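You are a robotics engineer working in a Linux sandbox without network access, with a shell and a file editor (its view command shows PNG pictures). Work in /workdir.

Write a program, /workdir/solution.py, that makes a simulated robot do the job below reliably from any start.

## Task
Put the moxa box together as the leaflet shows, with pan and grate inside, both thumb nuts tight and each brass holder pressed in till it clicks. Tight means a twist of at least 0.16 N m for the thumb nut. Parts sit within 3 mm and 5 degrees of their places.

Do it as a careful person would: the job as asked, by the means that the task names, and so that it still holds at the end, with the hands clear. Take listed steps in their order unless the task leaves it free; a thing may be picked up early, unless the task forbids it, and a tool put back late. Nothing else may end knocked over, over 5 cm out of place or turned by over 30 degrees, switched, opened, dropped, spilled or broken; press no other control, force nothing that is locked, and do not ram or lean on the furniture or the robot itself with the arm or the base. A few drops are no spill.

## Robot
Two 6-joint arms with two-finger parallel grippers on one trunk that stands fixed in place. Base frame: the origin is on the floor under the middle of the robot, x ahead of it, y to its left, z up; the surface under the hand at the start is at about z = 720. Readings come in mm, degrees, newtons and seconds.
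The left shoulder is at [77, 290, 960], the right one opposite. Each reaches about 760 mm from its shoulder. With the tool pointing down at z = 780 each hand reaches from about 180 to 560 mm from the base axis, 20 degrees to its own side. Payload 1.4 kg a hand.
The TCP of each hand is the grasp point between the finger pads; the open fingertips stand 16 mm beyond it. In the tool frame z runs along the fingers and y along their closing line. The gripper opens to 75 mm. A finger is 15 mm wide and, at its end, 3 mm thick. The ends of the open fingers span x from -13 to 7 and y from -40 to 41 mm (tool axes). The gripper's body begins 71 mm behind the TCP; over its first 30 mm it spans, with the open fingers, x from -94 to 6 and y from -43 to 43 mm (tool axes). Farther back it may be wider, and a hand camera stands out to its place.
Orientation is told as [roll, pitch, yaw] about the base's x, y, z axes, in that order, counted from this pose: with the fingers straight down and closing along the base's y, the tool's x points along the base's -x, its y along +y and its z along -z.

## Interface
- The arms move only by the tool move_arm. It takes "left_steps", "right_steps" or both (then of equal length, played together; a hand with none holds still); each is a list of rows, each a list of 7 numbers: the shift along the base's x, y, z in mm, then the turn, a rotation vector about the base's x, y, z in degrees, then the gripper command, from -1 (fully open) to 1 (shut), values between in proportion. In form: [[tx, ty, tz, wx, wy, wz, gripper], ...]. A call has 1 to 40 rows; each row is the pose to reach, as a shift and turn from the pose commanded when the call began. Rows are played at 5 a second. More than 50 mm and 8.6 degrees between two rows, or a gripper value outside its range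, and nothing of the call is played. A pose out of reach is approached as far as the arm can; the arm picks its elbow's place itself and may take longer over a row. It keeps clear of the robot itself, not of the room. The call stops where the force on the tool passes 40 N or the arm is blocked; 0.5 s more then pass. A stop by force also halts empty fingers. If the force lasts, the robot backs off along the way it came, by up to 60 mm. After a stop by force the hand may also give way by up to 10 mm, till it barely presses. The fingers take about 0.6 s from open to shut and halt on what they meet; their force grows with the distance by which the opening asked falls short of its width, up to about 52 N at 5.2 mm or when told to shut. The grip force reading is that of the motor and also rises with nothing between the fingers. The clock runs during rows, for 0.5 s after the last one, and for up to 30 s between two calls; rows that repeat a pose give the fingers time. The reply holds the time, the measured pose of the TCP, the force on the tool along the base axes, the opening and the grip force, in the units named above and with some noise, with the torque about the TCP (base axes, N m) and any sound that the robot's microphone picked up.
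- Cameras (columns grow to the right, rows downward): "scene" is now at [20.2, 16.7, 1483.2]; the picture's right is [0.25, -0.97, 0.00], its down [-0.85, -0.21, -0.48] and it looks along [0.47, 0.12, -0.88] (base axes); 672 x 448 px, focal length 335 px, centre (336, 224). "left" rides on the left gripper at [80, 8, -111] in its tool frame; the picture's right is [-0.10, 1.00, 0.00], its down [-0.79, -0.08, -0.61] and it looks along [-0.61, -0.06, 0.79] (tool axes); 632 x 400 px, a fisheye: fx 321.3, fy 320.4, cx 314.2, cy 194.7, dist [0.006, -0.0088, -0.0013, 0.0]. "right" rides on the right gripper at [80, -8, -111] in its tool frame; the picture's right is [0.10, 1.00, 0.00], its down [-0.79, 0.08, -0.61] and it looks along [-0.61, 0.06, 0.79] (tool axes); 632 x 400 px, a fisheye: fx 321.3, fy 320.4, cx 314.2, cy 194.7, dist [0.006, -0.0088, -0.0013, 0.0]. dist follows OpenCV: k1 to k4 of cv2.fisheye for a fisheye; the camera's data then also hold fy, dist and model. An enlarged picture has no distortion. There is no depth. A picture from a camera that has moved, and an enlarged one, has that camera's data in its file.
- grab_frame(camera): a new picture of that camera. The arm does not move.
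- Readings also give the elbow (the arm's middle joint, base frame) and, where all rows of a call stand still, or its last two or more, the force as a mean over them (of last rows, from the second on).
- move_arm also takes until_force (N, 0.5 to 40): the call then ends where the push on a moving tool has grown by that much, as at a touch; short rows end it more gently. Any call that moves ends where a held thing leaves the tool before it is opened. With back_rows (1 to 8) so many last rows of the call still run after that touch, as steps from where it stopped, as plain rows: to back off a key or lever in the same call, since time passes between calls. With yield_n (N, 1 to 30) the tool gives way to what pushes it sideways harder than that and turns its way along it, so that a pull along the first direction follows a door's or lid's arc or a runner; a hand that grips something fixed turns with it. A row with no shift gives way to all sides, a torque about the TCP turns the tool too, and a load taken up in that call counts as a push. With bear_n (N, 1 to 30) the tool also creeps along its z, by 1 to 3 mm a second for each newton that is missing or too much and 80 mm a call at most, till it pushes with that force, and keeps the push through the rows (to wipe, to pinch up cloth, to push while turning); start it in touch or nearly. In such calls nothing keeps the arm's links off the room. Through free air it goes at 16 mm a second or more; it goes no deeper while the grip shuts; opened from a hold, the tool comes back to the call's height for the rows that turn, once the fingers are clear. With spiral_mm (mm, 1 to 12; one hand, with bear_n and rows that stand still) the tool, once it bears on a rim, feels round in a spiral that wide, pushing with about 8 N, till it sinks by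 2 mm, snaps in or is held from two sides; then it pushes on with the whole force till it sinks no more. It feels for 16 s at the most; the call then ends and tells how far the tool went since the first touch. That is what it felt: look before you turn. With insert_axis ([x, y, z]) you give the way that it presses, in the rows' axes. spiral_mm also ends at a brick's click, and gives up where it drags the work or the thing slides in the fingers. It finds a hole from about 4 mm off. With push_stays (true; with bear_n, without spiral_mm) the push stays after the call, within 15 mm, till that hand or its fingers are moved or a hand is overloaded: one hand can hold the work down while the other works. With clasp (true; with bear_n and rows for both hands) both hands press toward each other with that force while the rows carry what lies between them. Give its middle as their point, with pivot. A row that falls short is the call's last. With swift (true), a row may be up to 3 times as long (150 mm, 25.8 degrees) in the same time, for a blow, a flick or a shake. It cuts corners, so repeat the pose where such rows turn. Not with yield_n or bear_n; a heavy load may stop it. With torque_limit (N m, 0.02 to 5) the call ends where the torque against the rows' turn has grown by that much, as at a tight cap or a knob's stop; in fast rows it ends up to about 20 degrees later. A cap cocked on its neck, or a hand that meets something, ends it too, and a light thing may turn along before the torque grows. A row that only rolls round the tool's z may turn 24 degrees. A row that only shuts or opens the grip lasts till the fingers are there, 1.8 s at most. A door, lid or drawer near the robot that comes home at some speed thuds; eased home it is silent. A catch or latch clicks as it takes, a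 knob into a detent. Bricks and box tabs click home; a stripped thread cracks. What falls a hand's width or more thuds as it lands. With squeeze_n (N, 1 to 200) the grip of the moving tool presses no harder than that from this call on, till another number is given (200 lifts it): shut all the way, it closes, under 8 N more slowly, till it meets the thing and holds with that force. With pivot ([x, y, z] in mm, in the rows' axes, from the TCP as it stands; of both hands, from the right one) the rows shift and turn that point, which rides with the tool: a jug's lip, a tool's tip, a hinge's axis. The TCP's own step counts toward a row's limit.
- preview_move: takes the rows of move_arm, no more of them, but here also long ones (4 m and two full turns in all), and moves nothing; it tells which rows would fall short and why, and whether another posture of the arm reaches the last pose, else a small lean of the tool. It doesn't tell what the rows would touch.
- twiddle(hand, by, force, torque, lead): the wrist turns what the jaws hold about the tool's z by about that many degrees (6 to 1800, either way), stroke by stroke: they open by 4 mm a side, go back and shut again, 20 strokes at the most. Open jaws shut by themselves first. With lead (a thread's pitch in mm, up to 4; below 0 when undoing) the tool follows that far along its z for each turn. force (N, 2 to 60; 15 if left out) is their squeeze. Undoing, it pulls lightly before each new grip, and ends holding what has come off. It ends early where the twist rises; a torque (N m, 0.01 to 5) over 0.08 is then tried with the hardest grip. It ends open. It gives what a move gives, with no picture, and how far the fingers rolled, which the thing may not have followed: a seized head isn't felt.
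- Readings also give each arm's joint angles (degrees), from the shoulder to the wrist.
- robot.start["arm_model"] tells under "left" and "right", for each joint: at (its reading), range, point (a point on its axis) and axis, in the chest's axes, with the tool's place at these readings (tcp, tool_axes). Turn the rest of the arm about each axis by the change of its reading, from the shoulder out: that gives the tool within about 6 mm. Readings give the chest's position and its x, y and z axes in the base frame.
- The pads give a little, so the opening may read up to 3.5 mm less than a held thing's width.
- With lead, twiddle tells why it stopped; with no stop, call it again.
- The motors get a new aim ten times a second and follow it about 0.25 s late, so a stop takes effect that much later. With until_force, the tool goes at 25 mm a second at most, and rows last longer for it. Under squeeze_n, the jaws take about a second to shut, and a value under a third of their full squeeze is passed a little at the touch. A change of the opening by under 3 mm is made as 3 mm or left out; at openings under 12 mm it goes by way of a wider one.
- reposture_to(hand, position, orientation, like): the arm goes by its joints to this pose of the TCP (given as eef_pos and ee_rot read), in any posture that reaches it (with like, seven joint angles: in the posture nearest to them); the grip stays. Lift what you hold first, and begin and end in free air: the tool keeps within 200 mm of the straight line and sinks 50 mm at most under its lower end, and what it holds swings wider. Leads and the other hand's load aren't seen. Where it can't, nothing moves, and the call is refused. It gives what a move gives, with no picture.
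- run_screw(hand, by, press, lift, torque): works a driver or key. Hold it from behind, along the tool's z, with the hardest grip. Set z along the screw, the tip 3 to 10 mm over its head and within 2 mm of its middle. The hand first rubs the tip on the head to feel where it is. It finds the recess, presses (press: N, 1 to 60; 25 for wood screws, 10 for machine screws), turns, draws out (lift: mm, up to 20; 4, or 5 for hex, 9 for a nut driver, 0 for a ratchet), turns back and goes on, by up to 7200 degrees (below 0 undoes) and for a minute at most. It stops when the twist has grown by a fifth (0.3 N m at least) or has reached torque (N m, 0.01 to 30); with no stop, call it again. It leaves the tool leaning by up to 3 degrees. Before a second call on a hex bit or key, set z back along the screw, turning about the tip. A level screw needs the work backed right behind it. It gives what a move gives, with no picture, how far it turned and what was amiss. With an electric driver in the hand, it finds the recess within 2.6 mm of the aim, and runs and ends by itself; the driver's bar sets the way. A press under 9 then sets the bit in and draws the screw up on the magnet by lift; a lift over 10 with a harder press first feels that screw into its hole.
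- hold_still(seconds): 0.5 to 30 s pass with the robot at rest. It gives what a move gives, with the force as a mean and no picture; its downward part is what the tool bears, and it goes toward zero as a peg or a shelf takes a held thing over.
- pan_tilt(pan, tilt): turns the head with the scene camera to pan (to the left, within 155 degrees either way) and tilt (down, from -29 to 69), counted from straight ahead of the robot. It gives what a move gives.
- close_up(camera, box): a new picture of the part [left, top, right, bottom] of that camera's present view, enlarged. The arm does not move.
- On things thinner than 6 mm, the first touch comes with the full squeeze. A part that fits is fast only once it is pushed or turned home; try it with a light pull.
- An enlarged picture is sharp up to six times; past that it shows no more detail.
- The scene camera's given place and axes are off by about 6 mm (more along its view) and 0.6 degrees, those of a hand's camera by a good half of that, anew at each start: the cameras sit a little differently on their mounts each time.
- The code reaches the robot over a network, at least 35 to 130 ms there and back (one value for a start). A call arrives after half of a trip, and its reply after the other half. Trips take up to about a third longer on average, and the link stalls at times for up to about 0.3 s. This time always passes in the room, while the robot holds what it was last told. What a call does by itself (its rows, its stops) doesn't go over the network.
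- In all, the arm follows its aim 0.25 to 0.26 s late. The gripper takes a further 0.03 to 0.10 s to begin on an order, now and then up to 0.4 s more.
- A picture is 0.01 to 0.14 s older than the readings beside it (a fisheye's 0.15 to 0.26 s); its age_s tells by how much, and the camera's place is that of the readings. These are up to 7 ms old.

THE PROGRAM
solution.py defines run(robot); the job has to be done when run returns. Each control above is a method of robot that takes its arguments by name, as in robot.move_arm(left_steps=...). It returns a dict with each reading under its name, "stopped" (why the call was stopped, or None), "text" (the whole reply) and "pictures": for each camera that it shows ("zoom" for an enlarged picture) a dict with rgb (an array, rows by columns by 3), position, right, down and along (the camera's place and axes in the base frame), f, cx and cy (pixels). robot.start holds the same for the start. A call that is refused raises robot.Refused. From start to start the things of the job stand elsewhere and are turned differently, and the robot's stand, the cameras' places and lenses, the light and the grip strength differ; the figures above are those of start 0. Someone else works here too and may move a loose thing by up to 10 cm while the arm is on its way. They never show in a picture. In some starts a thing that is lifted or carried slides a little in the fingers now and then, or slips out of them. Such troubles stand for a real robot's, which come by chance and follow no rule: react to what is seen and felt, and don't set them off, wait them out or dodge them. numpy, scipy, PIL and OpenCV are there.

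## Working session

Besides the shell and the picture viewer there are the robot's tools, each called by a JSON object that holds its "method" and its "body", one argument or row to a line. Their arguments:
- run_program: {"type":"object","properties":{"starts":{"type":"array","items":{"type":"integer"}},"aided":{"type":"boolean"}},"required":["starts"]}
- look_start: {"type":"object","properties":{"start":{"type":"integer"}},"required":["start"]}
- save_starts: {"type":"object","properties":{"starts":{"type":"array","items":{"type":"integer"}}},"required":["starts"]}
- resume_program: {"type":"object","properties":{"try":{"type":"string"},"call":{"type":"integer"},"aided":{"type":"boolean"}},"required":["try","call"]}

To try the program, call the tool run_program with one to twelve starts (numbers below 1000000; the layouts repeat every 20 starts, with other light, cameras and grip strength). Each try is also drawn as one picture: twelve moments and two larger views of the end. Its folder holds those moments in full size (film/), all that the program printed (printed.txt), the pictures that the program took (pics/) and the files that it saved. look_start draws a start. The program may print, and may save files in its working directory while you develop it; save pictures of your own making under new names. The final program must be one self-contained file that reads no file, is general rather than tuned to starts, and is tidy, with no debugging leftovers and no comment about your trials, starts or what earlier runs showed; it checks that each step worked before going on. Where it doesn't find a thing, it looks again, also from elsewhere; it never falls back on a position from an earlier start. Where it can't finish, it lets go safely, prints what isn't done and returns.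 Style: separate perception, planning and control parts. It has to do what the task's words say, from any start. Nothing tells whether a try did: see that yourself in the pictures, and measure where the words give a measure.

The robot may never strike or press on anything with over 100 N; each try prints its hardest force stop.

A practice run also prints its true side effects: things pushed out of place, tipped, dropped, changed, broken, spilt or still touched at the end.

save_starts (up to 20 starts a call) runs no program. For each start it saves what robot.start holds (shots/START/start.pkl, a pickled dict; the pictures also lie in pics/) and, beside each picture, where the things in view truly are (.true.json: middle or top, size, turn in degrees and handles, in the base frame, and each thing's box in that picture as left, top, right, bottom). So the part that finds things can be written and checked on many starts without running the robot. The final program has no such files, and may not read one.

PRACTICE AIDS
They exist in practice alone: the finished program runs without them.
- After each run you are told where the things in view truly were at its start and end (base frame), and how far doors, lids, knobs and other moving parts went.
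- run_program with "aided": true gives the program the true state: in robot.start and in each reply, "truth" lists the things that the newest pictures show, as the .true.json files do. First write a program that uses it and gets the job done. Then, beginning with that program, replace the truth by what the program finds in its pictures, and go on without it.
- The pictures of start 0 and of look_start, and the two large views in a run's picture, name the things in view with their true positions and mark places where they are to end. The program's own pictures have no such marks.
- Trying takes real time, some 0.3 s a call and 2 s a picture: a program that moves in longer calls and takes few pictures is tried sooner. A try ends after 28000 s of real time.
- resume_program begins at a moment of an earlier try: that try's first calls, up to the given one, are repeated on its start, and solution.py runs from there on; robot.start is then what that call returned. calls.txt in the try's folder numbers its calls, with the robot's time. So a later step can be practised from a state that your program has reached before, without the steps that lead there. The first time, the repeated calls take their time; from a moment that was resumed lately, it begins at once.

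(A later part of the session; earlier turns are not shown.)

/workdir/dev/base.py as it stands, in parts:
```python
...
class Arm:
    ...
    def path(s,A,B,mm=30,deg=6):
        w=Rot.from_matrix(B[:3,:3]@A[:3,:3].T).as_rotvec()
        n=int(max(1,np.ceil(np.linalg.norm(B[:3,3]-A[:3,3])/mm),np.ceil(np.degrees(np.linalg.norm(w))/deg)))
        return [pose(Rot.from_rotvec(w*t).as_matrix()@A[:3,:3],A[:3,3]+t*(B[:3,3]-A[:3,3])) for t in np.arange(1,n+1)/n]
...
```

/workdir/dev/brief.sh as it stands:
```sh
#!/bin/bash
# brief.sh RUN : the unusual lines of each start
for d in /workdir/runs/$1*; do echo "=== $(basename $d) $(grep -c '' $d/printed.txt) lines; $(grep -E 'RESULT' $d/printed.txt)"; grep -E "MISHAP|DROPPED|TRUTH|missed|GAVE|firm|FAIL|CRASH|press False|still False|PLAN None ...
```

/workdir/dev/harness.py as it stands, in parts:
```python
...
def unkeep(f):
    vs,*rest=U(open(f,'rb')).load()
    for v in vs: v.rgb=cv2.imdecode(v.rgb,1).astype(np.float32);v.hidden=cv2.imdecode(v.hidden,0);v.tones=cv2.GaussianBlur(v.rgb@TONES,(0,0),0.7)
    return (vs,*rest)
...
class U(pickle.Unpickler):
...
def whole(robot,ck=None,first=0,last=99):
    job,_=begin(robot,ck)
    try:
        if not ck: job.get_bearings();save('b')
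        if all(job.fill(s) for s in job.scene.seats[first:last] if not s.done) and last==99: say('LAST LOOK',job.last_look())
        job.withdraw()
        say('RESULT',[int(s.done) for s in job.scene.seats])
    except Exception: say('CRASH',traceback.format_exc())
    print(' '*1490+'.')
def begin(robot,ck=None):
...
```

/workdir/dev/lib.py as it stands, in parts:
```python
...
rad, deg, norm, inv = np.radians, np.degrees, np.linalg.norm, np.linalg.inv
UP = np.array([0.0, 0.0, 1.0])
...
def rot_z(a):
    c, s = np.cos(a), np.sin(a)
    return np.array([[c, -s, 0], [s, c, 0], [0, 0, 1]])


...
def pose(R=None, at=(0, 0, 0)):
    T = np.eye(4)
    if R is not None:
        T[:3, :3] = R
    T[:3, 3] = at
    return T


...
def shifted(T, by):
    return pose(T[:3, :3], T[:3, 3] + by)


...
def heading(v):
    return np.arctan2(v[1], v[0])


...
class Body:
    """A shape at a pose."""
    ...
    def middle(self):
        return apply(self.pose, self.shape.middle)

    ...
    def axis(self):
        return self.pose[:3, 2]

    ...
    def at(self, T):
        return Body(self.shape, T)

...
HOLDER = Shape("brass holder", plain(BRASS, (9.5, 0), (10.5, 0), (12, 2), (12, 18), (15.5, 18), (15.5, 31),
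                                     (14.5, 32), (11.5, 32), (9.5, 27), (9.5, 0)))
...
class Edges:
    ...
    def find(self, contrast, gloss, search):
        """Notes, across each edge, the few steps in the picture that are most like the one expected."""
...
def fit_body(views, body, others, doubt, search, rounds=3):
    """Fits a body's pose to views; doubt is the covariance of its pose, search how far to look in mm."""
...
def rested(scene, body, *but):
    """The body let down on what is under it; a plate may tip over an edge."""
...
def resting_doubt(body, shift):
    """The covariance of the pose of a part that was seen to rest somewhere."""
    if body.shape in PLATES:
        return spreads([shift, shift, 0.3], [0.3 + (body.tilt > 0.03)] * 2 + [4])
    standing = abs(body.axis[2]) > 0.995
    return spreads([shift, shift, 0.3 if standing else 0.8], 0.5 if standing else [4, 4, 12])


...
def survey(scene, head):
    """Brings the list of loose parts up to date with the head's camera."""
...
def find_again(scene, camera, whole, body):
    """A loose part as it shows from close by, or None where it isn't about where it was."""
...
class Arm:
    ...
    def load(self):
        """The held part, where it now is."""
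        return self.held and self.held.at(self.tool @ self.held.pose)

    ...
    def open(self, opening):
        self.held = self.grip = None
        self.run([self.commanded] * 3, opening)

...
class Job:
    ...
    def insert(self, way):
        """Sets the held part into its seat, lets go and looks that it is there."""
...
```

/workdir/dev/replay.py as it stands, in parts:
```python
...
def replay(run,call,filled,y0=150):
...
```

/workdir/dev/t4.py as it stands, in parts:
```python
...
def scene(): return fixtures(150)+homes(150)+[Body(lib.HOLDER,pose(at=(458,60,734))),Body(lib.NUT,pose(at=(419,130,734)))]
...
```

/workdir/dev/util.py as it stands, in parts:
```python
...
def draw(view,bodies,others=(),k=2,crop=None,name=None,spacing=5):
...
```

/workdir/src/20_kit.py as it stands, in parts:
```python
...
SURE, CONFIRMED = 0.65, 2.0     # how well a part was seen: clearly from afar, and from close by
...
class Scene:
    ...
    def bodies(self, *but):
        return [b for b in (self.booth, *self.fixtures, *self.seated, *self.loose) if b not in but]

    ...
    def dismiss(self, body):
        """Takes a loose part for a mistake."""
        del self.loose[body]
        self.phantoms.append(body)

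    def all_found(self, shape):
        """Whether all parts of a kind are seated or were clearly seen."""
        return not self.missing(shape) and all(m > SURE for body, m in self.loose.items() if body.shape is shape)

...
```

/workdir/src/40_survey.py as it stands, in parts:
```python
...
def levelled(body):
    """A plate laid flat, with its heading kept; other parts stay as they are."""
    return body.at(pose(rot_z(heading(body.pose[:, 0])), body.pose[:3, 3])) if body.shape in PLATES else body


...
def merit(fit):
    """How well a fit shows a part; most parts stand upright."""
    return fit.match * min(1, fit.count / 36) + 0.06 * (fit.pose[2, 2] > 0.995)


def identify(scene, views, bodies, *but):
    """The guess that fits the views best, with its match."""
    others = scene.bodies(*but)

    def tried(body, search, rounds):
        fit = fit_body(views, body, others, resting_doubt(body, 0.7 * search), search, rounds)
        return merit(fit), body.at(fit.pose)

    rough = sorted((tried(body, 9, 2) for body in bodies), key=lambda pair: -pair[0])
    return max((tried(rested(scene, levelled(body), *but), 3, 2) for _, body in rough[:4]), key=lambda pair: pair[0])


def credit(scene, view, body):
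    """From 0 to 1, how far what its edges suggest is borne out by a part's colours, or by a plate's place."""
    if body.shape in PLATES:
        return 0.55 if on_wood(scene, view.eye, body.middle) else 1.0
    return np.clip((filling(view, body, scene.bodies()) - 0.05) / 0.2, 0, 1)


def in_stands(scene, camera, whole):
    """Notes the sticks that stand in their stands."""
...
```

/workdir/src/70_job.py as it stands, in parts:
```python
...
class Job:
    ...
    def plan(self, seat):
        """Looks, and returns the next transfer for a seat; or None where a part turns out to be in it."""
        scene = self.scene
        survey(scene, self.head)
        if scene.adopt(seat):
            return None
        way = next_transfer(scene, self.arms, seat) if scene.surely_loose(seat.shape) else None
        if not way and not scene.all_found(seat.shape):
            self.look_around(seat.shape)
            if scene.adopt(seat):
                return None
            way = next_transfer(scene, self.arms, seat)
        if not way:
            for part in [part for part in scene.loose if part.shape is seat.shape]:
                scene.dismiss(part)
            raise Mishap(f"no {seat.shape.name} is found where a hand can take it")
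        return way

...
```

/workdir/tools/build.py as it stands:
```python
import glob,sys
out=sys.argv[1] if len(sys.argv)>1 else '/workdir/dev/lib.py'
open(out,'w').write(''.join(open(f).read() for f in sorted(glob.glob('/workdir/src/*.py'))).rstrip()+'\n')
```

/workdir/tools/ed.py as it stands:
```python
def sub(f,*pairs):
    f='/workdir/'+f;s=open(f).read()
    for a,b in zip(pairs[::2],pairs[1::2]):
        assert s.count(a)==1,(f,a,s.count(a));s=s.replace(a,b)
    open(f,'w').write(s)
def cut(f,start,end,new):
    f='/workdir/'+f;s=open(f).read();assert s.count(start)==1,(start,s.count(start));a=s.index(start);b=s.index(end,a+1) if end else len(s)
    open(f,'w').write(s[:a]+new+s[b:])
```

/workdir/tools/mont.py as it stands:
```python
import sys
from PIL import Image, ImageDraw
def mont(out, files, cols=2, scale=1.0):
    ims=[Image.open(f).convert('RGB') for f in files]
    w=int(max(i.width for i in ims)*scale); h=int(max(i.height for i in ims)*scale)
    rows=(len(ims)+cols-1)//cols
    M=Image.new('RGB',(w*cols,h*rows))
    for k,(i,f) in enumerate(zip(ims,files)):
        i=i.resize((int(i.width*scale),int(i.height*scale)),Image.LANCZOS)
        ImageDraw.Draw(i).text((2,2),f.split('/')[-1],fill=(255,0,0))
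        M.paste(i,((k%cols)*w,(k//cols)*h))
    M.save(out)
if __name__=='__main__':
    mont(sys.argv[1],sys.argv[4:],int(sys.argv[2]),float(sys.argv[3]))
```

```bash
cd /workdir; sed -i "s/print(' '\*1490+'.')/pass/" dev/harness.py; bash dev/brief.sh 038 | grep -v "firm \|missed\|board az\|pose False" | cut -c1-140 | awk '!/PLAN None|no brass holder is found/'; grep -h "survey" runs/038_start305/printed.txt | cut -c1-150 | head -14; cat tools/pic.py; sed -n '/^def unlikeness/,$p' src/30_fit.py; cat dev/u6.py; grep -n "class Fake" -A22 dev/*.py | grep -v "^dev/lib" | head -50
```

```text
=== 038_start300 345 lines; [724 t1559] RESULT [1, 1, 1, 1, 1, 1, 1, 1, 1, 1, 1, 1, 1]
[480 t1101] MISHAP the left arm was stopped: stopped in row 11 (left hand): the held thing left the tool; the commanded pose is now the meas
[568 t1278] MISHAP the left arm was stopped: stopped in row 6 (left hand): the held thing left the tool; the commanded pose is now the measu
   call 568 t1278.0 measured one
=== 038_start301 275 lines; [670 t1460] RESULT [1, 1, 1, 1, 1, 1, 1, 1, 1, 1, 1, 1, 1]
[72 t92] find grate FAIL m0.40 n162 moved [ 0.6 -0.6 -1.1] [ 0.1 -0.5  0.1] err[-2.7 81.8 -1.6] tilt 0.0/0 yaw -89.1/-89.0
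[72 t92] MISHAP the grate isn't where it was
[363 t852] MISHAP the left arm was stopped: stopped in row 5 (left hand): the held thing left the tool; the commanded pose is now the measur
[469 t1074] MISHAP the right arm was stopped: stopped in row 18 (right hand): the arm was blocked; the commanded pose is now the measured on
   call 363 t852.5 measured one
=== 038_start302 304 lines; [830 t1633] RESULT [1, 1, 1, 1, 1, 1, 1, 1, 1, 1, 1, 1, 1]
[343 t626] MISHAP the thumb nut lies otherwise than it seemed
=== 038_start305 297 lines; [1142 t1907] RESULT [1, 1, 1, 1, 1, 1, 1, 1, 0, 0, 0, 0, 0]
[546 t1109] find brass holder FAIL m0.31 n120 moved [-0.1  0.7 -1.1] [4.8 1.4 0.7] err[ 3.6 -5.  -3.1] tilt 74.6/0 yaw 26.0/-165.0
[546 t1109] MISHAP the brass holder isn't where it was
[659 t1279] find brass holder FAIL m0.02 n94 moved [-0.   7.5  0.7] [ 0.   0.1 -0. ] err[  59.5 -104.9  -65.2] tilt 0.2/0 yaw -89.4/-142.0
[659 t1279] MISHAP the brass holder isn't where it was
[1142 t1907] GAVE UP brass holder
=== 038_start307 253 lines; [599 t1329] RESULT [1, 1, 1, 1, 1, 1, 1, 1, 1, 1, 1, 1, 1]
[51 t54] find pan FAIL m0.02 n243 moved [-0.1  0.6  0.3] [0.  0.2 0.3] err[-35.5  30.9   0.3] tilt 0.5/0 yaw -90.2/-92.0
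[51 t54] MISHAP the pan isn't where it was
=== 038_start308 263 lines; [694 t1377] RESULT [1, 1, 1, 1, 1, 1, 1, 1, 1, 1, 1, 1, 1]
[393 t859] find brass holder FAIL m0.11 n131 moved [-3.1 -0.8  1.3] [-0.8 -4.7 -3.1] err[ 95.3 -26.    0.8] tilt 98.7/0 yaw -103.3/179.0
[393 t859] MISHAP the brass holder isn't where it was
=== 038_start309 266 lines; [662 t1302] RESULT [1, 1, 1, 1, 1, 1, 1, 1, 1, 1, 1, 1, 1]
[92 t110] find grate FAIL m0.09 n118 moved [-7.8 -3.4  2.6] [-1.   0.3 -0.7] err[-33.6  40.1   2.5] tilt 1.0/0 yaw -91.1/-90.0
[92 t110] MISHAP the grate isn't where it was
=== 038_start311 259 lines; [664 t1386] RESULT [1, 1, 1, 1, 1, 1, 1, 1, 1, 1, 1, 1, 1]
[534 t1154] MISHAP the moxa stick has swung aside in the fingers
=== 038_start313 265 lines; [631 t1320] RESULT [1, 1, 1, 1, 1, 1, 1, 1, 1, 1, 1, 1, 1]
=== 038_start315 265 lines; [628 t1303] RESULT [1, 1, 1, 1, 1, 1, 1, 1, 1, 1, 1, 1, 1]
[51 t48] find pan FAIL m0.34 n129 moved [ 0.4 -0.6 -0.5] [-0.4 -0.2 -0.4] err[ 0.5 60.1 -0.6] tilt 0.3/0 yaw -90.6/-90.0
[51 t48] MISHAP the pan isn't where it was
=== 038_start317 284 lines; [683 t1480] RESULT [1, 1, 1, 1, 1, 1, 1, 1, 1, 1, 1, 1, 1]
[102 t147] MISHAP the lid isn't in the fingers as it should be
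=== 038_start318 275 lines; [641 t1399] RESULT [1, 1, 1, 1, 1, 1, 1, 1, 1, 1, 1, 1, 1]
[382 t896] seated brass holder FAIL m0.00 n0 moved [0. 0. 0.] [0. 0. 0.] err[ 1.6 -2.   0. ] tilt 0.0/0 yaw -90.2/-53.0
[32 t8] survey 13 ['lder[291. -97.]t174:0.40']
[56 t45] survey 13 ['lder[291. -97.]t174:0.38']
[84 t90] survey 12 ['lder[291. -97.]t174:0.40']
[114 t141] survey 11 ['lder[291. -97.]t174:0.40']
[147 t186] survey 10 ['lder[293. -98.]t2:0.34']
[261 t492] survey 9 ['lder[291. -97.]t174:0.40']
[358 t777] survey 8 ['lder[291. -97.]t174:0.39']
[405 t858] survey 7 ['lder[291. -97.]t175:0.38']
[452 t941] survey 6 ['lder[291. -97.]t174:0.40']
[501 t1033] survey 5 ['lder[291. -97.]t174:0.40']
[560 t1119] survey 4 []
[612 t1190] survey 4 []
[673 t1291] survey 4 []
[727 t1362] survey 4 []
"""pic.py RUNDIR CALL... : picture files of these calls"""
import sys,glob,os
def pics(run):
    calls=[int(l.split()[0]) for l in open(f'/workdir/runs/{run}/calls.txt') if l.split()[-1] in ('grab_frame','close_up')]
    fs=sorted(glob.glob(f'/workdir/runs/{run}/pics/*.png'),key=lambda f:int(os.path.basename(f).split('_')[0]))
    fs=[f for f in fs if int(os.path.basename(f).split('_')[0])>0]
    assert len(fs)==len(calls),(len(fs),len(calls))
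    return dict(zip(calls,fs))
if __name__=='__main__':
    m=pics(sys.argv[1]);print(*[m[int(c)] for c in sys.argv[2:]])
def unlikeness(rgb, looks):
    """How far colours are from finishes; brightness counts little, since it changes with light and shade."""
    r, g, b = (np.log(rgb + 12) - np.log(looks[:, :3] + 12)).T
    return np.sqrt(((r + g + b) / 2.1) ** 2 + ((r - b) / 0.25) ** 2 + ((g - (r + b) / 2) / 0.1) ** 2)


def filling(view, body, others):
    """The share of a body's outline in which the picture's colours are more its own than those behind it."""
    corners = view.project(body.skin)
    pixels = np.stack(np.meshgrid(*np.linspace(corners.min(0), corners.max(0), 30).T), -1).reshape(-1, 2)
    pixels = pixels[view.shows(pixels)]
    _, own, index = cast([body, *others], view.eye, view.rays(pixels), 1)
    pixels, own = pixels[index == 0], own[index == 0]
    behind = cast(others, view.eye, view.rays(pixels))[1]
    telling = unlikeness(own[:, :3], behind) > 0.7
    if telling.sum() < 10:
        return 0.5
    rgb = view.sample(cv2.blur(view.rgb, (3, 3)), pixels[telling])
    return np.mean(unlikeness(rgb, own[telling]) < unlikeness(rgb, behind[telling]))


def fit_camera(views, expected, doubt, about):
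    """Fits the common pose of views to the edges that are expected in each; doubt is its covariance."""
    first = views[0].pose
    search = 3 * np.sqrt(np.trace(doubt[3:, 3:]) / 3 + np.trace(doubt[:3, :3]) / 3 / norm(about - first[:3, 3]) ** 2)
    search = min(search, 0.14) * max(view.focal[0] for view in views)
    for reach in np.geomspace(max(search, 4.0), 3.0, 2 + int(search > 8) + int(search > 25)):
        edge_sets = [Edges(view, reach, *expected(view)) for view in views]
        step, information = solve_step(edge_sets, about, doubt, step_between(views[0].pose, first, about), reach)
        for view in views:
            view.pose = inv(moved(np.eye(4), step, about)) @ view.pose
    return Fit(views[0].pose, information, *mean_match(edge_sets, step, about, 1.0))
from fake import *
import glob
for f in sorted(glob.glob('runs/009_*/log.pkl')):
    if len(sys.argv)>1 and f.split('start')[1].split('/')[0] not in sys.argv[1:]: continue
    lg=pickle.load(open(f,'rb'));R=Fake(lg);arms=[FakeArm(s,lg['parked']) for s in('left','right')]
    import lib as L_;_i=L_.__dict__.setdefault("_i",L_.identify);ms=[];L_.identify=lambda *a:(lambda r:(ms.append(f"{r[1].shape.name[-3:]}{r[0]:.2f}"),r)[1])(_i(*a))
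    t=time.time();head=HeadCamera(R,arms);T=find_board(head.frame());sc=Scene(T);ok=head.learn_pose(sc);t1=time.time()
    survey(sc,head);t2=time.time();n=R.n;survey(sc,head)
    print(f[5:16],ok,(T[:3,3]-[488,lg['y0'],720]).round(1),f'{t1-t:.1f} {t2-t1:.1f} {time.time()-t2:.1f}s',n,R.n-n,len(sc.loose),*compare(sc,lg['truth'],lg['y0'])," ".join(ms),sep=" | ")
dev/fake.py:3:class FakeArm:
dev/fake.py-4-    def __init__(s,side,r):
dev/fake.py-5-        s.side=side;s.linkage=Linkage(side);s.set(r)
dev/fake.py-6-        s.model=Calibration(s.linkage,pose(np.array([[-0.0975,-0.7872,-0.6089],[0.9952,-0.0771,-0.0596],[0,-0.6119,0.791]]),(81.36,6.99,-110.84)) if side=='left' else pose(np.array([[0.0973,-0.7872,-0.609],[0.9953,0.0769,0.0596],[0,-0.6119,0.791]]),(80.62,-7.29,-111.73)))
dev/fake.py-7-        s.model.drawn_mount[:3,:3]=Rotation.from_matrix(s.model.drawn_mount[:3,:3]).as_matrix()
dev/fake.py-8-    def set(s,r): s.joints=s.linkage.solve(base.read(r,s.side));s.width=r[s.side+'_width']
dev/fake.py-9-    @property
dev/fake.py-10-    def tool(s): return s.model.tool(s.joints)
dev/fake.py:11:class Fake:
dev/fake.py-12-    def __init__(s,lg):
dev/fake.py-13-        s.lg=lg;s.n=0;f=lg['frame'];k=672/111;s.k=k
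dev/fake.py-14-        s.big=cv2.resize(f['rgb'],None,fx=k,fy=k,interpolation=cv2.INTER_CUBIC)
dev/fake.py-15-        for b,p in lg['tiles']:
dev/fake.py-16-            kk=p['f']/f['f'];M=np.array([[k/kk,0,k*f['cx']-k/kk*p['cx']],[0,k/kk,k*f['cy']-k/kk*p['cy']]])
dev/fake.py-17-            cv2.warpAffine(p['rgb'],M,s.big.shape[1::-1],s.big,cv2.INTER_LINEAR,cv2.BORDER_TRANSPARENT)
dev/fake.py-18-    def grab_frame(s,camera):
dev/fake.py-19-        s.n+=1;return {'pictures':{camera:s.lg['frame'] if camera=='scene' else s.hand[0]}}
dev/fake.py-20-    def close_up(s,camera,box):
dev/fake.py-21-        s.n+=1
dev/fake.py-22-        if camera!='scene': return {'pictures':{'zoom':s.hand[1]}}
dev/fake.py-23-        f=dict(s.lg['frame']);z=672/(box[2]-box[0]);a=z/s.k
dev/fake.py-24-        src=cv2.GaussianBlur(s.big,(0,0),.4/a) if a<.7 else s.big
dev/fake.py-25-        f['rgb']=cv2.warpAffine(src,np.array([[a,0,-z*box[0]+(a-1)/2],[0,a,-z*box[1]+(a-1)/2]]),(672,448))
dev/fake.py-26-        f['f']*=z;f['cx']=(f['cx']-box[0])*z;f['cy']=(f['cy']-box[1])*z;f.pop('fy',None)
dev/fake.py-27-        return {'pictures':{'zoom':f}}
dev/fake.py-28-def compare(scene,truth,y0,verbose=False):
dev/fake.py-29-    W=pose(at=(488,y0,720))@inv(scene.pose);out=[]
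dev/fake.py-30-    for t in truth:
dev/fake.py-31-        c=[b for b in [*scene.loose,*scene.seated] if b.shape.name.split()[-1]==t['name'].split()[-1]]
dev/fake.py-32-        if t['name'].split()[-1] in('board','box'): continue
dev/fake.py-33-        if not c: out.append(f"MISSING {t['name']}");continue
```

```bash
cd /workdir; awk '$1>=494 && $1<=503 || $1>=543 && $1<=547' runs/038_start305/calls.log | grep -v "^#" | cut -c1-100; python3 tools/mont.py v/a.png 2 0.75 $(python3 tools/pic.py 038_start305 500 545 546) runs/038_start305/ov/0546*find.jpg
```

```text
494 close_up {'camera': 'scene', 'box': [76, 246, 300, 395]}
495 close_up {'camera': 'scene', 'box': [211, 126, 435, 275]}
496 close_up {'camera': 'scene', 'box': [211, 246, 435, 395]}
497 close_up {'camera': 'scene', 'box': [346, 126, 570, 275]}
498 close_up {'camera': 'scene', 'box': [346, 246, 570, 395]}
499 close_up {'camera': 'scene', 'box': [355, 278, 467, 352]}
500 close_up {'camera': 'scene', 'box': [285, 160, 397, 235]}
501 close_up {'camera': 'scene', 'box': [284, 162, 396, 237]}
502 t1041.3 left 11 {} [425.7, 398.0, 949.4] [2.4, -34.4, -1.4] F [-0.7, 0.7, -0.2] M [0.01, 0.01, -
503 grab_frame {'camera': 'left'}
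543 t1101.4 right 19 {} [240.0, -347.5, 1034.2] [-2.6, -12.6, -7.4] F [0.0, -1.1, -0.5] M [-0.02, 0.
544 t1108.7 right 18 {} [284.2, -87.0, 805.6] [-16.7, 23.0, 82.6] F [-0.8, -0.7, 0.9] M [-0.01, 0.05
545 grab_frame {'camera': 'right'}
546 close_up {'camera': 'right', 'box': [226, 40, 437, 251]}
547 t1111.0 right 2 {} [285.2, -87.9, 805.4] [-16.7, 23.1, 82.8] F [-0.3, -0.4, 0.3] M [0.02, 0.0, -
```

View /workdir/v/a.png

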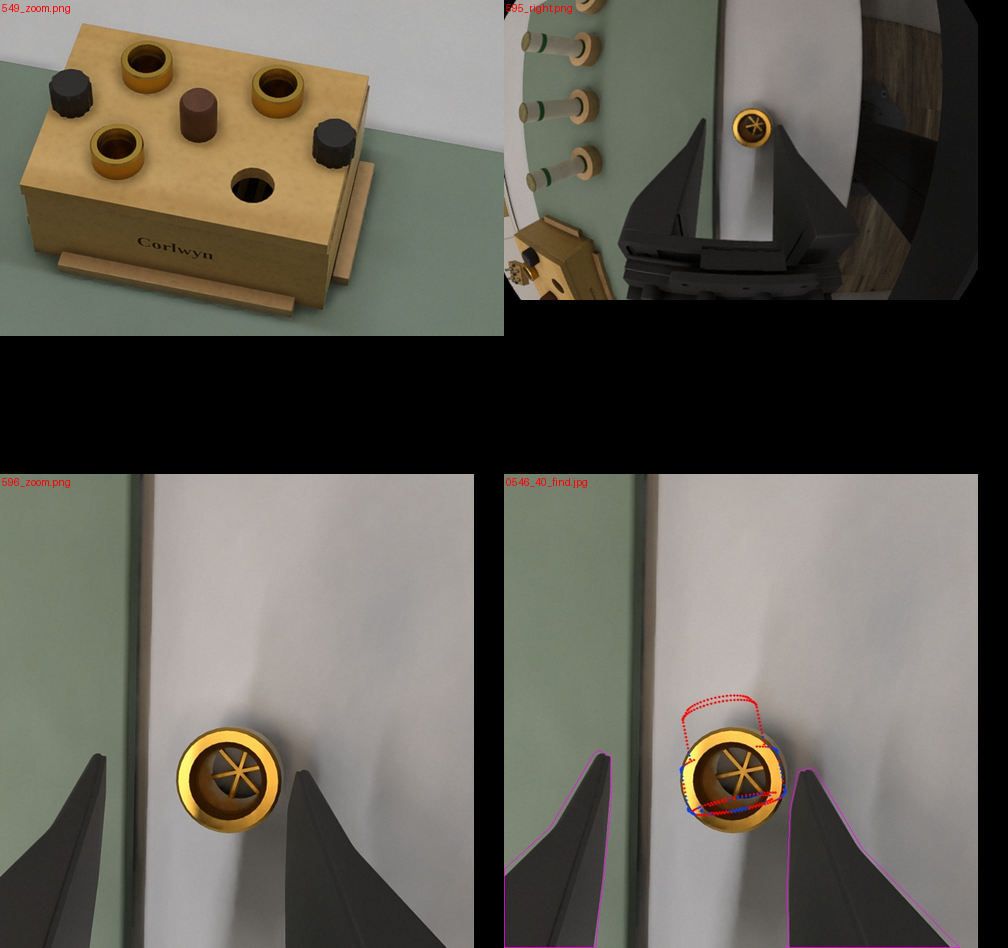

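```bash
cd /workdir; ls runs/038_start305/*.pkl | tr '\n' ' '; sed -n '1,150p' src/30_fit.py; ls dev/*.py | tr '\n' ' '; grep -ln "pics(" dev/*.py
```

```text
runs/038_start305/ck_104_1.pkl runs/038_start305/ck_1142_8.pkl runs/038_start305/ck_132_2.pkl runs/038_start305/ck_246_3.pkl runs/038_start305/ck_343_4.pkl runs/038_start305/ck_392_5.pkl runs/038_start305/ck_440_6.pkl runs/038_start305/ck_46_b.pkl runs/038_start305/ck_491_7.pkl runs/038_start305/ck_74_0.pkl 
# ======================================================================================
# Perception: pictures, and fitting solids to their edges
# ======================================================================================

TONES = np.array([[0.2, 1.2, 0.0], [0.2, -1.2, 0.8], [0.2, 0.0, -0.8]], np.float32)   # brightness, two hues


class View:
    """A picture with its lens, and the pose (right, down, along) that its camera is taken to have."""

    def __init__(self, picture):
        self.rgb = np.asarray(picture["rgb"], np.float32)
        self.size = np.array(self.rgb.shape[1::-1])
        self.focal = np.array([picture["f"], picture.get("fy", picture["f"])], float)
        self.centre = np.array([picture["cx"], picture["cy"]]) - 0.5
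        self.fisheye = picture.get("model") == "fisheye"
        self.bend = np.r_[1.0, picture["dist"]][::-1] if self.fisheye else None
        axes = np.c_[picture["right"], picture["down"], picture["along"]]
        self.given = pose(Rotation.from_matrix(axes).as_matrix(), picture["position"])
        self.pose = self.given
        self.hidden = np.zeros(self.rgb.shape[:2], np.uint8)
        self.tones = cv2.GaussianBlur(self.rgb @ TONES, (0, 0), 0.7)

    @property
    def eye(self):
        return self.pose[:3, 3]

    def project(self, points):
        p = (np.asarray(points, float) - self.eye) @ self.pose[:3, :3]
        if not self.fisheye:
            return self.centre + self.focal * p[..., :2] / np.maximum(p[..., 2:], 1.0)
        off_axis = np.arctan2(norm(p[..., :2], axis=-1, keepdims=True), p[..., 2:]).clip(0, 1.5)
        return self.centre + self.focal * unit(p[..., :2]) * off_axis * np.polyval(self.bend, off_axis ** 2)

    def across(self, points, along):
        """The direction in the picture that is square to each edge."""
        return unit(self.project(points + 0.1 * along) - self.project(points))[:, ::-1] * [1, -1]

    def rays(self, pixels):
        p = (np.asarray(pixels, float) - self.centre) / self.focal
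        if not self.fisheye:
            return unit(np.concatenate([p, np.ones_like(p[..., :1])], -1)) @ self.pose[:3, :3].T
        bent = off_axis = norm(p, axis=-1, keepdims=True)
        for _ in range(3):
            off_axis = bent / np.polyval(self.bend, off_axis ** 2)
        return np.concatenate([unit(p) * np.sin(off_axis), np.cos(off_axis)], -1) @ self.pose[:3, :3].T

    def on_level(self, pixels, z):
        """Where the rays of these pixels meet a level plane."""
        rays = self.rays(pixels)
        return self.eye + rays * (z - self.eye[2]) / np.minimum(rays[..., 2:], -1e-3)

    def scale(self, point):
        """Pixels to a millimetre at a point."""
        return self.focal[0] / norm(point - self.eye)

    def shows(self, pixels, border=3):
        inside = np.all((pixels >= border) & (pixels < self.size - 1 - border), axis=-1)
        column, row = np.moveaxis(np.clip(np.rint(pixels), 0, self.size - 1).astype(int), -1, 0)
        return inside & (self.hidden[row, column] == 0)

    def hide(self, points):
        """Marks the outline round these points as covered by the robot."""
        pixels = self.project(points).clip(-5000, 5000).astype(np.int32)
        cv2.fillConvexPoly(self.hidden, cv2.convexHull(pixels), 1)

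    def sample(self, image, pixels):
        flat = pixels.astype(np.float32).reshape(len(pixels), -1, 2)
        values = cv2.remap(image, flat, None, cv2.INTER_LINEAR, borderMode=cv2.BORDER_REPLICATE)
        return values.reshape(*pixels.shape[:-1], *image.shape[2:])


def expected_edges(view, bodies, others, spacing=7.0):
    """The edges that some bodies should show in a view: points, directions, steps in tone, gloss, trust."""
    found = [(np.zeros((0, 3)), np.zeros((0, 3)))]
    for body in bodies:
        eye = apply(inv(body.pose), view.eye)
        step = min(spacing / view.scale(body.middle), body.shape.reach / 6)
        found += [(apply(body.pose, points), along @ body.pose[:3, :3].T) for solid in body.shape.solids
                  if solid.sharp for points, along in solid.edges(eye, step)]
    points, along = stacked(found)
    pixels, across = view.project(points), view.across(points, along)
    keep = np.flatnonzero(view.shows(pixels + 2 * across) & view.shows(pixels - 2 * across))
    if not len(keep):
        return points[keep], along[keep], np.zeros((0, 3)), np.zeros(0), np.zeros(0)
    everything = [*bodies, *others]
    depth = cast(everything, view.eye, unit(points[keep] - view.eye), len(bodies))[0]
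    keep = keep[depth > norm(points[keep] - view.eye, axis=1) - 0.7]
    beside = view.rays(np.vstack([pixels[keep] + s * across[keep] for s in (-1.3, 1.3)]))
    _, looks, index = cast(everything, view.eye, beside, len(bodies))
    looks, index = looks.reshape(2, -1, 4), index.reshape(2, -1)
    contrast, gloss = (looks[1] - looks[0])[:, :3] @ TONES, looks[..., 3].max(0)
    clear = (norm(contrast, axis=1) > 9) | ((gloss > 0) & (index[0] != index[1]))
    clear &= index.min(0) >= 0
    faint = (looks[..., 3].min(0) > 0) | (looks[..., :3].max((0, 2)) < 70) & bodies[0].shape.round
    trust = np.where(faint & (index[0] == index[1]), 0.2, 1.0)
    return points[keep[clear]], along[keep[clear]], contrast[clear], gloss[clear], trust[clear]


class Edges:
    """Expected edges, and the steps in a picture that lie within some pixels of each."""

    def __init__(self, view, search, points, along, contrast, gloss=0.0, trust=1.0):
        self.view, self.points, self.trust = view, points, trust * np.ones(len(points))
        self.pixels, self.across = view.project(points), view.across(points, along)
        self.offsets = self.strengths = np.zeros((0, 1))
        if len(points):
            self.find(contrast, gloss, search)

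    def __len__(self):
        return len(self.points)

    def find(self, contrast, gloss, search):
        """Notes, across each edge, the few steps in the picture that are most like the one expected."""
        s = np.arange(-search - 1.5, search + 1.6, 0.5)
        path = self.pixels[:, None] + s[:, None] * self.across[:, None]
        along = self.across[:, None, ::-1] * [-1, 1]
        tones = sum(self.view.sample(self.view.tones, path + t * along) for t in (-1.2, 0, 1.2)) / 3
        steps, s = tones[:, 4:] - tones[:, :-4], s[2:-2]
        size = norm(steps, axis=2)
        likeness = np.einsum("nsk,nk->ns", steps, unit(contrast)) / np.maximum(size, 1e-6)
        likeness = np.maximum(likeness, np.reshape(gloss, (-1, 1)))
        before, here, after = size[:, :-2], size[:, 1:-1], size[:, 2:]
        peak = (here >= before) & (here > after) & self.view.shows(path[:, 3:-3], 2)
        wanted = np.clip(np.minimum(0.3 * norm(contrast, axis=1, keepdims=True), 0.16 * tones[:, 3:-3, 0]), 6, 20)
        strength = peak * np.clip((here - 2) / wanted, 0, 1) ** 2 * np.clip((likeness[:, 1:-1] - 0.2) / 0.5, 0, 1)
        place = s[1:-1] + 0.25 * (after - before) / np.maximum(2 * here - before - after, 1e-6)
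        best = np.argsort(-strength * (1 + here / 100), axis=1)[:, :5]
        self.offsets = np.take_along_axis(place, best, 1).clip(-999, 999)
        self.strengths = np.take_along_axis(strength, best, 1)

    def slopes(self, about):
        """How each edge moves across itself, in pixels, with a step of its body about a point."""
        by_shift = np.stack([((self.view.project(self.points + 0.1 * e) - self.pixels) * self.across).sum(1) * 10
                             for e in np.eye(3)], 1)
        return np.c_[by_shift, np.cross(self.points - about, by_shift)]

    def pull(self, moves, blur):
        """For edges moved by so much: how far off the picture's steps lie, and how much each counts."""
        gaps = self.offsets - moves[:, None]
        weights = self.strengths * np.exp(-0.5 * (gaps / blur) ** 2)
        total = weights.sum(1)
        return (weights * gaps).sum(1) / np.maximum(total, 1e-9), self.trust * total / (total + 0.15)

    def match(self, moves, blur):
        """For edges moved by so much: how well the picture bears each out, from 0 to 1."""
        gaps = (self.offsets.T.astype(np.float32) - moves.T[..., None, :].astype(np.float32)) / blur
        return (self.strengths.T * np.exp(-0.5 * gaps ** 2)).max(-2).T

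dev/base.py dev/fake.py dev/firm.py dev/harness.py dev/kin0.py dev/lib.py dev/man.py dev/presses.py dev/raw.py dev/replay.py dev/solution_031.py dev/t1.py dev/t2.py dev/t3.py dev/t4.py dev/t5.py dev/t6.py dev/t7.py dev/t8.py dev/t9.py dev/tight.py dev/tri.py dev/u1.py dev/u10.py dev/u11.py dev/u12.py dev/u13.py dev/u14.py dev/u15.py dev/u16.py dev/u17.py dev/u18.py dev/u19.py dev/u2.py dev/u20.py dev/u21.py dev/u22.py dev/u23.py dev/u24.py dev/u25.py dev/u3.py dev/u4.py dev/u5.py dev/u6.py dev/u7.py dev/u8.py dev/u9.py dev/util.py dev/v1.py dev/v2.py dev/w1.py dev/replay.py
```

```bash
cd /workdir; cat dev/replay.py; sed -n '150,200p' src/30_fit.py; cat > dev/w2.py <<'EOF'
import sys,glob,re; sys.path.insert(0,'/workdir/dev')
import harness as H
from util import *
import lib
job,_,_=H.U(open('/workdir/runs/038_start305/ck_491_7.pkl','rb')).load();sc=job.scene
views,body,others,args,tr=H.unkeep(glob.glob('/workdir/runs/038_start305/fits/0546*find.pkl')[0])
print(tr,body.middle,sc.pose[:3,3],deg(heading(sc.pose[:,0])))
old=[b for b in sc.loose if b.shape is HOLDER][0];print(old.middle,deg(old.tilt))
b=Body(HOLDER,pose(at=tr[0]-UP*16));print('rested',rested(sc,b,old).middle)
f=fit_body(views,b,others,resting_doubt(b,3),5);print(f.match,f.count,b.at(f.pose).middle)
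draw(views[0],[b.at(f.pose)],others,k=1,name='/workdir/v/a.png')
EOF
python3 dev/w2.py; grep "PLAN" runs/038_start305/printed.txt | sed -n '9,10p'
```

```text
"""offline head survey on the pictures of an earlier run"""
from fake import *
sys.path.insert(0,'/workdir/tools');from pic import pics
import u14
def replay(run,call,filled,y0=150):
    m=pics(run);c=min(k for k in m if k>=call and m[k].endswith('scene.png'))
    lg={'frame':loadpic(m[c]),'tiles':[]}
    while m.get(c+1,'').endswith('zoom.png'): c+=1;lg['tiles'].append((None,loadpic(m[c])))
    R=Fake(lg);arms=[]
    for a in u14.ARMS:
        a.joints=a.linkage.solve(parking(y0,a.side));a.tool=a.linkage.tool(a.joints);arms.append(a)
    head=HeadCamera(R,arms);sc=Scene(find_board(head.frame()))
    for i in filled: sc.seats[i].fast=i>4;sc.put(sc.seats[i])
    head.learn_pose(sc);return sc,head
def logged():
    f=getattr(lib.sightings,'orig',lib.sightings)
    def g(scene,camera,whole,chart,shape):
        for m,b in f(scene,camera,whole,chart,shape):
            W=pose(at=(488,150,720))@inv(scene.pose)
            print('   ',shape.name,apply(W,b.middle).round(),'t%.0f m%.2f'%(deg(b.tilt),m),'fill %.2f'%filling(camera.zoom(whole,b.skin,6),b,scene.bodies()));yield m,b
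    g.orig=f;lib.sightings=g
CASES=[('030_start5',205,[1,2,3],'nut on lid 553,209'),('030_start15',205,[1,2,3],'nut on lid'),('030_start9',458,[1,2,3],'nut on lid'),
 ('030_start5',654,[1,2,3,4,5,6],'holder upright at 395,20; holes empty'),('030_start5',735,[1,2,3,4,5,6,7],'hole empty'),('030_start5',901,[1,2,3,4,5,6,7],'cocked 532,115 t39'),
 ('030_start9',609,[1,2,3,4,5,6],'cocked 534,190 t37'),('029_start15',906,[2,5,6,7],'cocked 535,112 t19'),
 ('030_start9',1278,[1,2,3,4,5,6,7,8,9,10,11],'stick on lid 560,118'),('030_start15',959,[1,2,3,4,5,6,7,8,9,10,11],'stick on lid 565,111'),('030_start5',1440,[1,2,3,4,5,6,7,9],'stick 491,-94')]
if __name__=='__main__':
    logged()
    for k in map(int,sys.argv[1:]) if sys.argv[1:] else range(len(CASES)):
        run,call,filled,what=CASES[k];print(k,run,call,what);sc,head=replay(run,call,filled);t=time.time();survey(sc,head)
        print('  =>',[f'{b.shape.name[-4:]}{b.middle.round()}t{deg(b.tilt):.0f}:{m:.2f}' for b,m in sc.loose.items() if m<SURE or b.middle[2]>790],len(sc.loose),'%.0fs'%(time.time()-t))


def spreads(shift, turn):
    """The covariance of a step with these spreads, in mm and degrees, along the base's axes."""
    return np.diag(np.r_[np.ones(3) * shift, np.ones(3) * rad(turn)] ** 2)


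def first_step(edge_sets, slopes, doubt, so_far, reach):
    """The best of a grid of steps along the two directions in which doubt moves the edges most."""
    root = np.linalg.cholesky(doubt)
    _, sizes, ways = np.linalg.svd(np.vstack(slopes) @ root, full_matrices=False)
    ways = (root @ ways[:2].T) / sizes[:2] * np.sqrt(sum(map(len, slopes)) / 2)
    ticks = np.linspace(-reach, reach, 2 * min(int(reach / 1.5), 10) + 1)
    steps = ways @ np.reshape(np.meshgrid(ticks, ticks), (2, -1))
    blur = max(1.3, reach / 10)
    score = sum(e.trust @ e.match(J @ steps, blur) for e, J in zip(edge_sets, slopes))
    whole = steps + so_far[:, None]
    score = score / sum(e.trust.sum() for e in edge_sets) - 0.008 * (whole * np.linalg.solve(doubt, whole)).sum(0)
    return steps[:, score.argmax()]


def solve_step(edge_sets, about, doubt, so_far, reach):
    """The step that brings edges onto their pictures, and the information that the pictures hold on it."""
    edge_sets = [e for e in edge_sets if len(e)]
    slopes = [e.slopes(about) for e in edge_sets]
    step, prior = np.zeros(6), inv(doubt)
    if reach > 4 and sum(map(len, slopes)) > 6:
        step = first_step(edge_sets, slopes, doubt, so_far, reach)
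    for width in np.geomspace(max(1.5, reach / 4), max(0.9, reach / 12), 10):
        information, gradient = np.zeros((6, 6)), np.zeros(6)
        for edges, J in zip(edge_sets, slopes):
            gaps, weights = edges.pull(J @ step, width)
            weights = weights / (0.35 * width) ** 2 / (1 + weights.sum() / 40)
            information += J.T @ (J * weights[:, None])
            gradient += J.T @ (weights * gaps)
        step += np.linalg.solve(information + prior, gradient - prior @ (step + so_far))
    return step, information


@dataclass
class Fit:
    pose: np.ndarray
    information: np.ndarray     # on a step about the point that the fit turned round
    match: float                # the share of the expected edges that the pictures show
    count: float


def mean_match(edge_sets, step, about, blur):
    count = sum(e.trust.sum() for e in edge_sets)
    return sum(e.trust @ e.match(e.slopes(about) @ step, blur) for e in edge_sets if len(e)) / max(count, 1), count

(array([287.04, -95.26, 736.  ]), 0) [ 290.61 -100.9   734.14] [485.47 155.84 720.  ] -0.5526657104492467
[290.97 -97.24 736.9 ] 174.22081266029036
rested [287.04 -95.26 736.  ]
0.7366330759786663 151.99999999999994 [286.62 -94.37 735.58]
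[543 t1101] PLAN r holder [ 287. -108.] t68 g0.4 pick az81 ln-30 c0.1+0.2 -> seat az45 ln40 c0.3+1.0 bend44
[602 t1190] PLAN None
```

View /workdir/v/a.png

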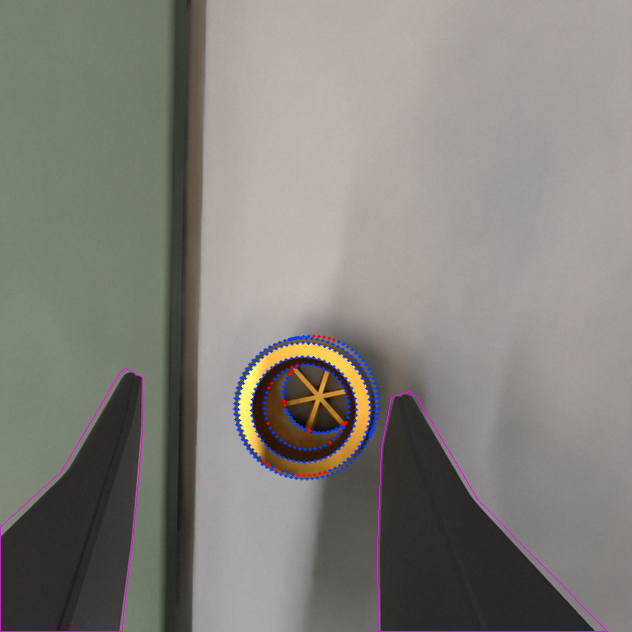

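```bash
cd /workdir; cat > dev/w3.py <<'EOF'
from replay import *
sc,head=replay('038_start305',492,[0,1,2,3,4,5,6,7])
_i=lib.identify
def ident(scene,views,bodies,*but):
    if bodies[0].shape is HOLDER and bodies[0].middle[0]<320:
        for b in bodies:
            f=fit_body(views,b,scene.bodies(),resting_doubt(b,6.3),9,2);print(b.middle.round(),round(deg(b.tilt)),'->',b.at(f.pose).middle.round(1),round(f.match,2),round(f.count))
        tb=Body(HOLDER,scene.pose@pose(at=(292-488,-103-150,0)));f=fit_body(views,tb,scene.bodies(),resting_doubt(tb,2),3,2);print('true',tb.middle.round(1),tb.at(f.pose).middle.round(1),f.match)
        draw(views[0],[tb.at(f.pose)],scene.bodies(),k=1,name='/workdir/v/a.png')
    return _i(scene,views,bodies,*but)
lib.identify=ident
survey(sc,head)
EOF
cd dev; python3 w3.py; sed -n '/^class HeadCamera/,/^class HandCamera/p' ../src/35_calibration.py
```

```text
[ 292. -100.  736.] 0 -> [285.3 -95.  735.6] 0.47 87
[ 292. -100.  736.] 180 -> [290.4 -96.9 735.7] 0.32 87
[ 292. -100.  735.] 81 -> [295.8 -98.6 734.9] 0.25 95
[ 292. -100.  735.] 81 -> [297.6 -96.6 735.4] 0.13 96
[ 292. -100.  735.] 81 -> [ 289.5 -100.2  733.7] 0.18 80
[ 292. -100.  735.] 81 -> [ 292.  -100.5  734.6] 0.23 78
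[ 292. -100.  735.] 81 -> [ 289.3 -103.   734.2] 0.21 73
[ 292. -100.  735.] 81 -> [ 293.8 -103.1  734.1] 0.2 74
[ 292. -100.  735.] 81 -> [292.6 -99.8 734.5] 0.25 73
[ 292. -100.  735.] 81 -> [296.6 -95.5 735.9] 0.27 73
[ 292. -100.  735.] 81 -> [295.2 -93.  735.2] 0.2 73
[ 292. -100.  735.] 81 -> [ 300.1 -100.9  733.6] 0.19 106
[ 292. -100.  735.] 81 -> [299.  -97.8 734.2] 0.08 99
[ 292. -100.  735.] 81 -> [ 293.5 -101.4  734.1] 0.28 94
[ 292. -100.  735.] 81 -> [289.5 -98.6 734.8] 0.28 96
[ 292. -100.  735.] 81 -> [291.  -97.1 732.6] 0.28 95
true [286. -95. 736.] [285.3 -94.9 735.6] 0.5089579351259716
class HeadCamera(Camera):
    def __init__(self, robot, arms):
        super().__init__(robot, "scene")
        self.arms, self.error = arms, np.eye(4)

    def placed(self, view):
        view.pose = view.given @ self.error
        view.hidden[:] = 0
        ball = unit(np.array([p for p in itertools.product((-1, 0, 1), repeat=3) if any(p)], float))
        for arm in self.arms:
            joints = arm.linkage.frames(arm.joints)[0]
            for a, b in zip(joints[:4], joints[1:]):
                view.hide(np.vstack([a + 60 * ball, b + 60 * ball]))
            centres, radii = hand_balls(OPEN)
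            view.hide(np.vstack(apply(arm.tool, centres[::2])[:, None] + (radii[::2, None, None] + 14) * ball))
        return view

    def tiles(self, whole, points):
        """Enlarged pictures that together hold these points."""
        pixels, size = whole.project(points).clip(0, whole.size), whole.size / 3
        low, high = pixels.min(0) + size / 2, pixels.max(0) - size / 2
        counts = 1 + np.ceil(np.maximum(high - low, 0) / (size - 4)).astype(int)
        columns, rows = map(np.linspace, low, high, counts)
        return [self.enlarge(whole, np.array(middle), size) for middle in itertools.product(columns, rows)]

    def learn_pose(self, scene):
        """Ties the camera to the scene's fixtures."""
        whole = self.frame()
        views = [whole, *self.tiles(whole, scene.fixtures[0].skin)]
        others = scene.bodies(*scene.fixtures)
        for chosen, doubt in (([whole], spreads(8, 1)), (views[1:], spreads(3, 0.5))):
            fit = fit_camera(chosen, lambda view: expected_edges(view, scene.fixtures, others, 9.0), doubt,
                             scene.box.middle)
            self.error = inv(whole.given) @ fit.pose
            for view in views:
                self.placed(view)
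        return fit.match > 0.45
```

View /workdir/v/a.png

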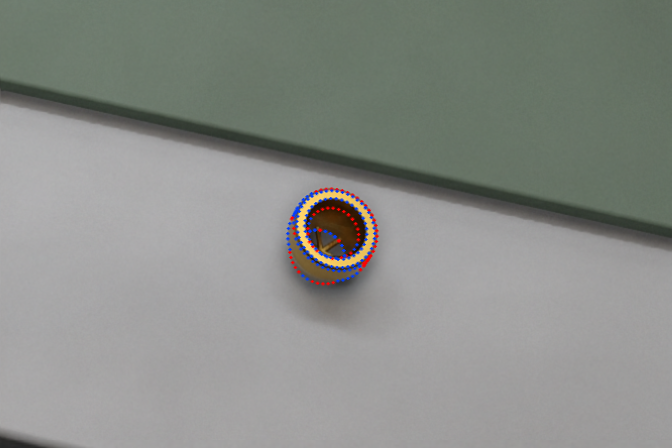

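```bash
cd /workdir; for d in runs/02[5-9]_* runs/03[78]_*; do grep -m1 "survey" $d/printed.txt | grep -v "13 \[\]" | sed "s|^|$d |"; done; cat > /tmp/e3.py <<'EOF'
import sys; sys.path.insert(0,'/workdir/tools')
from ed import *
cut('src/40_survey.py','def identify','def credit','''def identify(scene, views, bodies, *but):
    """The guess that fits the views best, with its match; where none fits well, they are tried a little aside."""
    others = scene.bodies(*but)

    def ranked(guessed, search):
        fits = [fit_body(views, body, others, resting_doubt(body, 0.7 * search), search, 2) for body in guessed]
        return [(merit(fit), bodies[0].at(fit.pose)) for fit in sorted(fits, key=merit, reverse=True)]

    def refined(guessed):
        return ranked([rested(scene, levelled(body), *but) for _, body in ranked(guessed, 9)[:4]], 3)

    best = refined(bodies)
    if best[0][0] < SURE and bodies[0].shape.round:
        likely = [body for body in bodies if abs(body.axis[2]) > 0.995][:3] + [body for _, body in best[:2]]
        best += refined([body.at(shifted(body.pose, rot_z(rad(azimuth))[:, 0] * 10))
                         for body in likely for azimuth in range(0, 360, 72)])
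    return max(best, key=lambda pair: pair[0])


''')
sub('src/70_job.py',
'''            for part in [part for part in scene.loose if part.shape is seat.shape]:
                scene.dismiss(part)
''','''            scene.start_afresh(seat.shape)
''')
sub('src/20_kit.py',
'''    def all_found(self, shape):''','''    def start_afresh(self, shape):
        """Takes the loose parts of a kind for mistakes; where none is left, the earlier ones get another chance."""
        parts = [body for body in self.loose if body.shape is shape]
        self.phantoms = [body for body in self.phantoms if parts or body.shape is not shape]
        for body in parts:
            self.dismiss(body)

    def all_found(self, shape):''')
EOF
python3 /tmp/e3.py && python3 tools/build.py; cat > dev/w4.py <<'EOF'
from replay import *
import harness as H,glob
t=time.time();sc,head=replay('038_start305',492,[0,1,2,3,4,5,6,7]);survey(sc,head);print([(b.shape.name,b.middle.round(),round(deg(b.tilt)),round(m,2)) for b,m in sc.loose.items() if b.shape is HOLDER],time.time()-t)
job,_,_=H.U(open('/workdir/runs/038_start305/ck_491_7.pkl','rb')).load();sc=job.scene
views,body,others,args,tr=H.unkeep(glob.glob('/workdir/runs/038_start305/fits/0546*find.pkl')[0])
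old=[b for b in sc.loose if b.shape is HOLDER][0];del sc.loose[old]
for at in ((287,-108),(300,-100),(275,-85),(297,-85)):
    b=body.at(shifted(body.pose,np.r_[at-body.middle[:2],0]));lib.close_views=lambda *a:views
    t=time.time();r=find_again(sc,None,views[0],b);print(r and (r.middle.round(1),round(deg(r.tilt))),time.time()-t)
EOF
cd dev; python3 w4.py
```

```text
runs/025_start2 [35 t12] survey 13 ['lder[336.  48.]t1:0.64', 'lder[311. 129.]t1:0.60', ' nut[318. 212.]t36:0.61']
runs/026_start132 [30 t8] survey 13 ['lder[310.  23.]t0:0.63']
runs/026_start33 [28 t6] survey 13 ['lder[454.  53.]t0:0.65']
runs/027_start24 [30 t13] survey 13 ['lder[ 536. -250.]t45:0.49']
runs/027_start25 [29 t8] survey 13 ['lder[ 318. -109.]t176:0.43']
runs/027_start27 [28 t8] survey 13 ['lder[337. -53.]t1:0.58', 'lder[316.  15.]t1:0.57']
runs/027_start28 [28 t8] survey 13 ['lder[339.  89.]t1:0.63']
runs/028_start28 [616 t1254] survey 1 []
runs/029_start5 [30 t8] survey 13 ['lder[ 294. -113.]t174:0.40']
runs/029_start7 [28 t8] survey 13 ['lder[308.   9.]t1:0.59', 'lder[329. -59.]t1:0.57']
runs/029_start9 [30 t7] survey 13 ['lder[381. -18.]t1:0.59']
runs/037_start132 [30 t8] survey 13 ['lder[310.  23.]t0:0.62']
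runs/037_start204 [32 t12] survey 13 ['tick[ 453. -215.]t0:0.64', 'lder[ 514. -242.]t47:0.46']
runs/038_start302 [34 t12] survey 13 ['lder[296. 117.]t0:0.63', ' nut[303. 199.]t34:0.59']
runs/038_start305 [32 t8] survey 13 ['lder[291. -97.]t174:0.40']
runs/038_start307 [28 t8] survey 13 ['lder[309.  11.]t0:0.65']
runs/038_start308 [28 t8] survey 13 ['lder[328.  97.]t1:0.63']
runs/038_start309 [32 t8] survey 13 ['lder[371. -17.]t1:0.64']
[('brass holder', array([285., -95., 736.]), 1, np.float64(0.56))] 5.239730596542358
(array([286.6, -94.3, 735.4]), 0) 2.2325963973999023
(array([286.6, -94.4, 735.4]), 0) 2.200545310974121
(array([286.6, -94.3, 735.4]), 0) 1.879763126373291
(array([286.6, -94.4, 735.4]), 0) 2.2307515144348145
```

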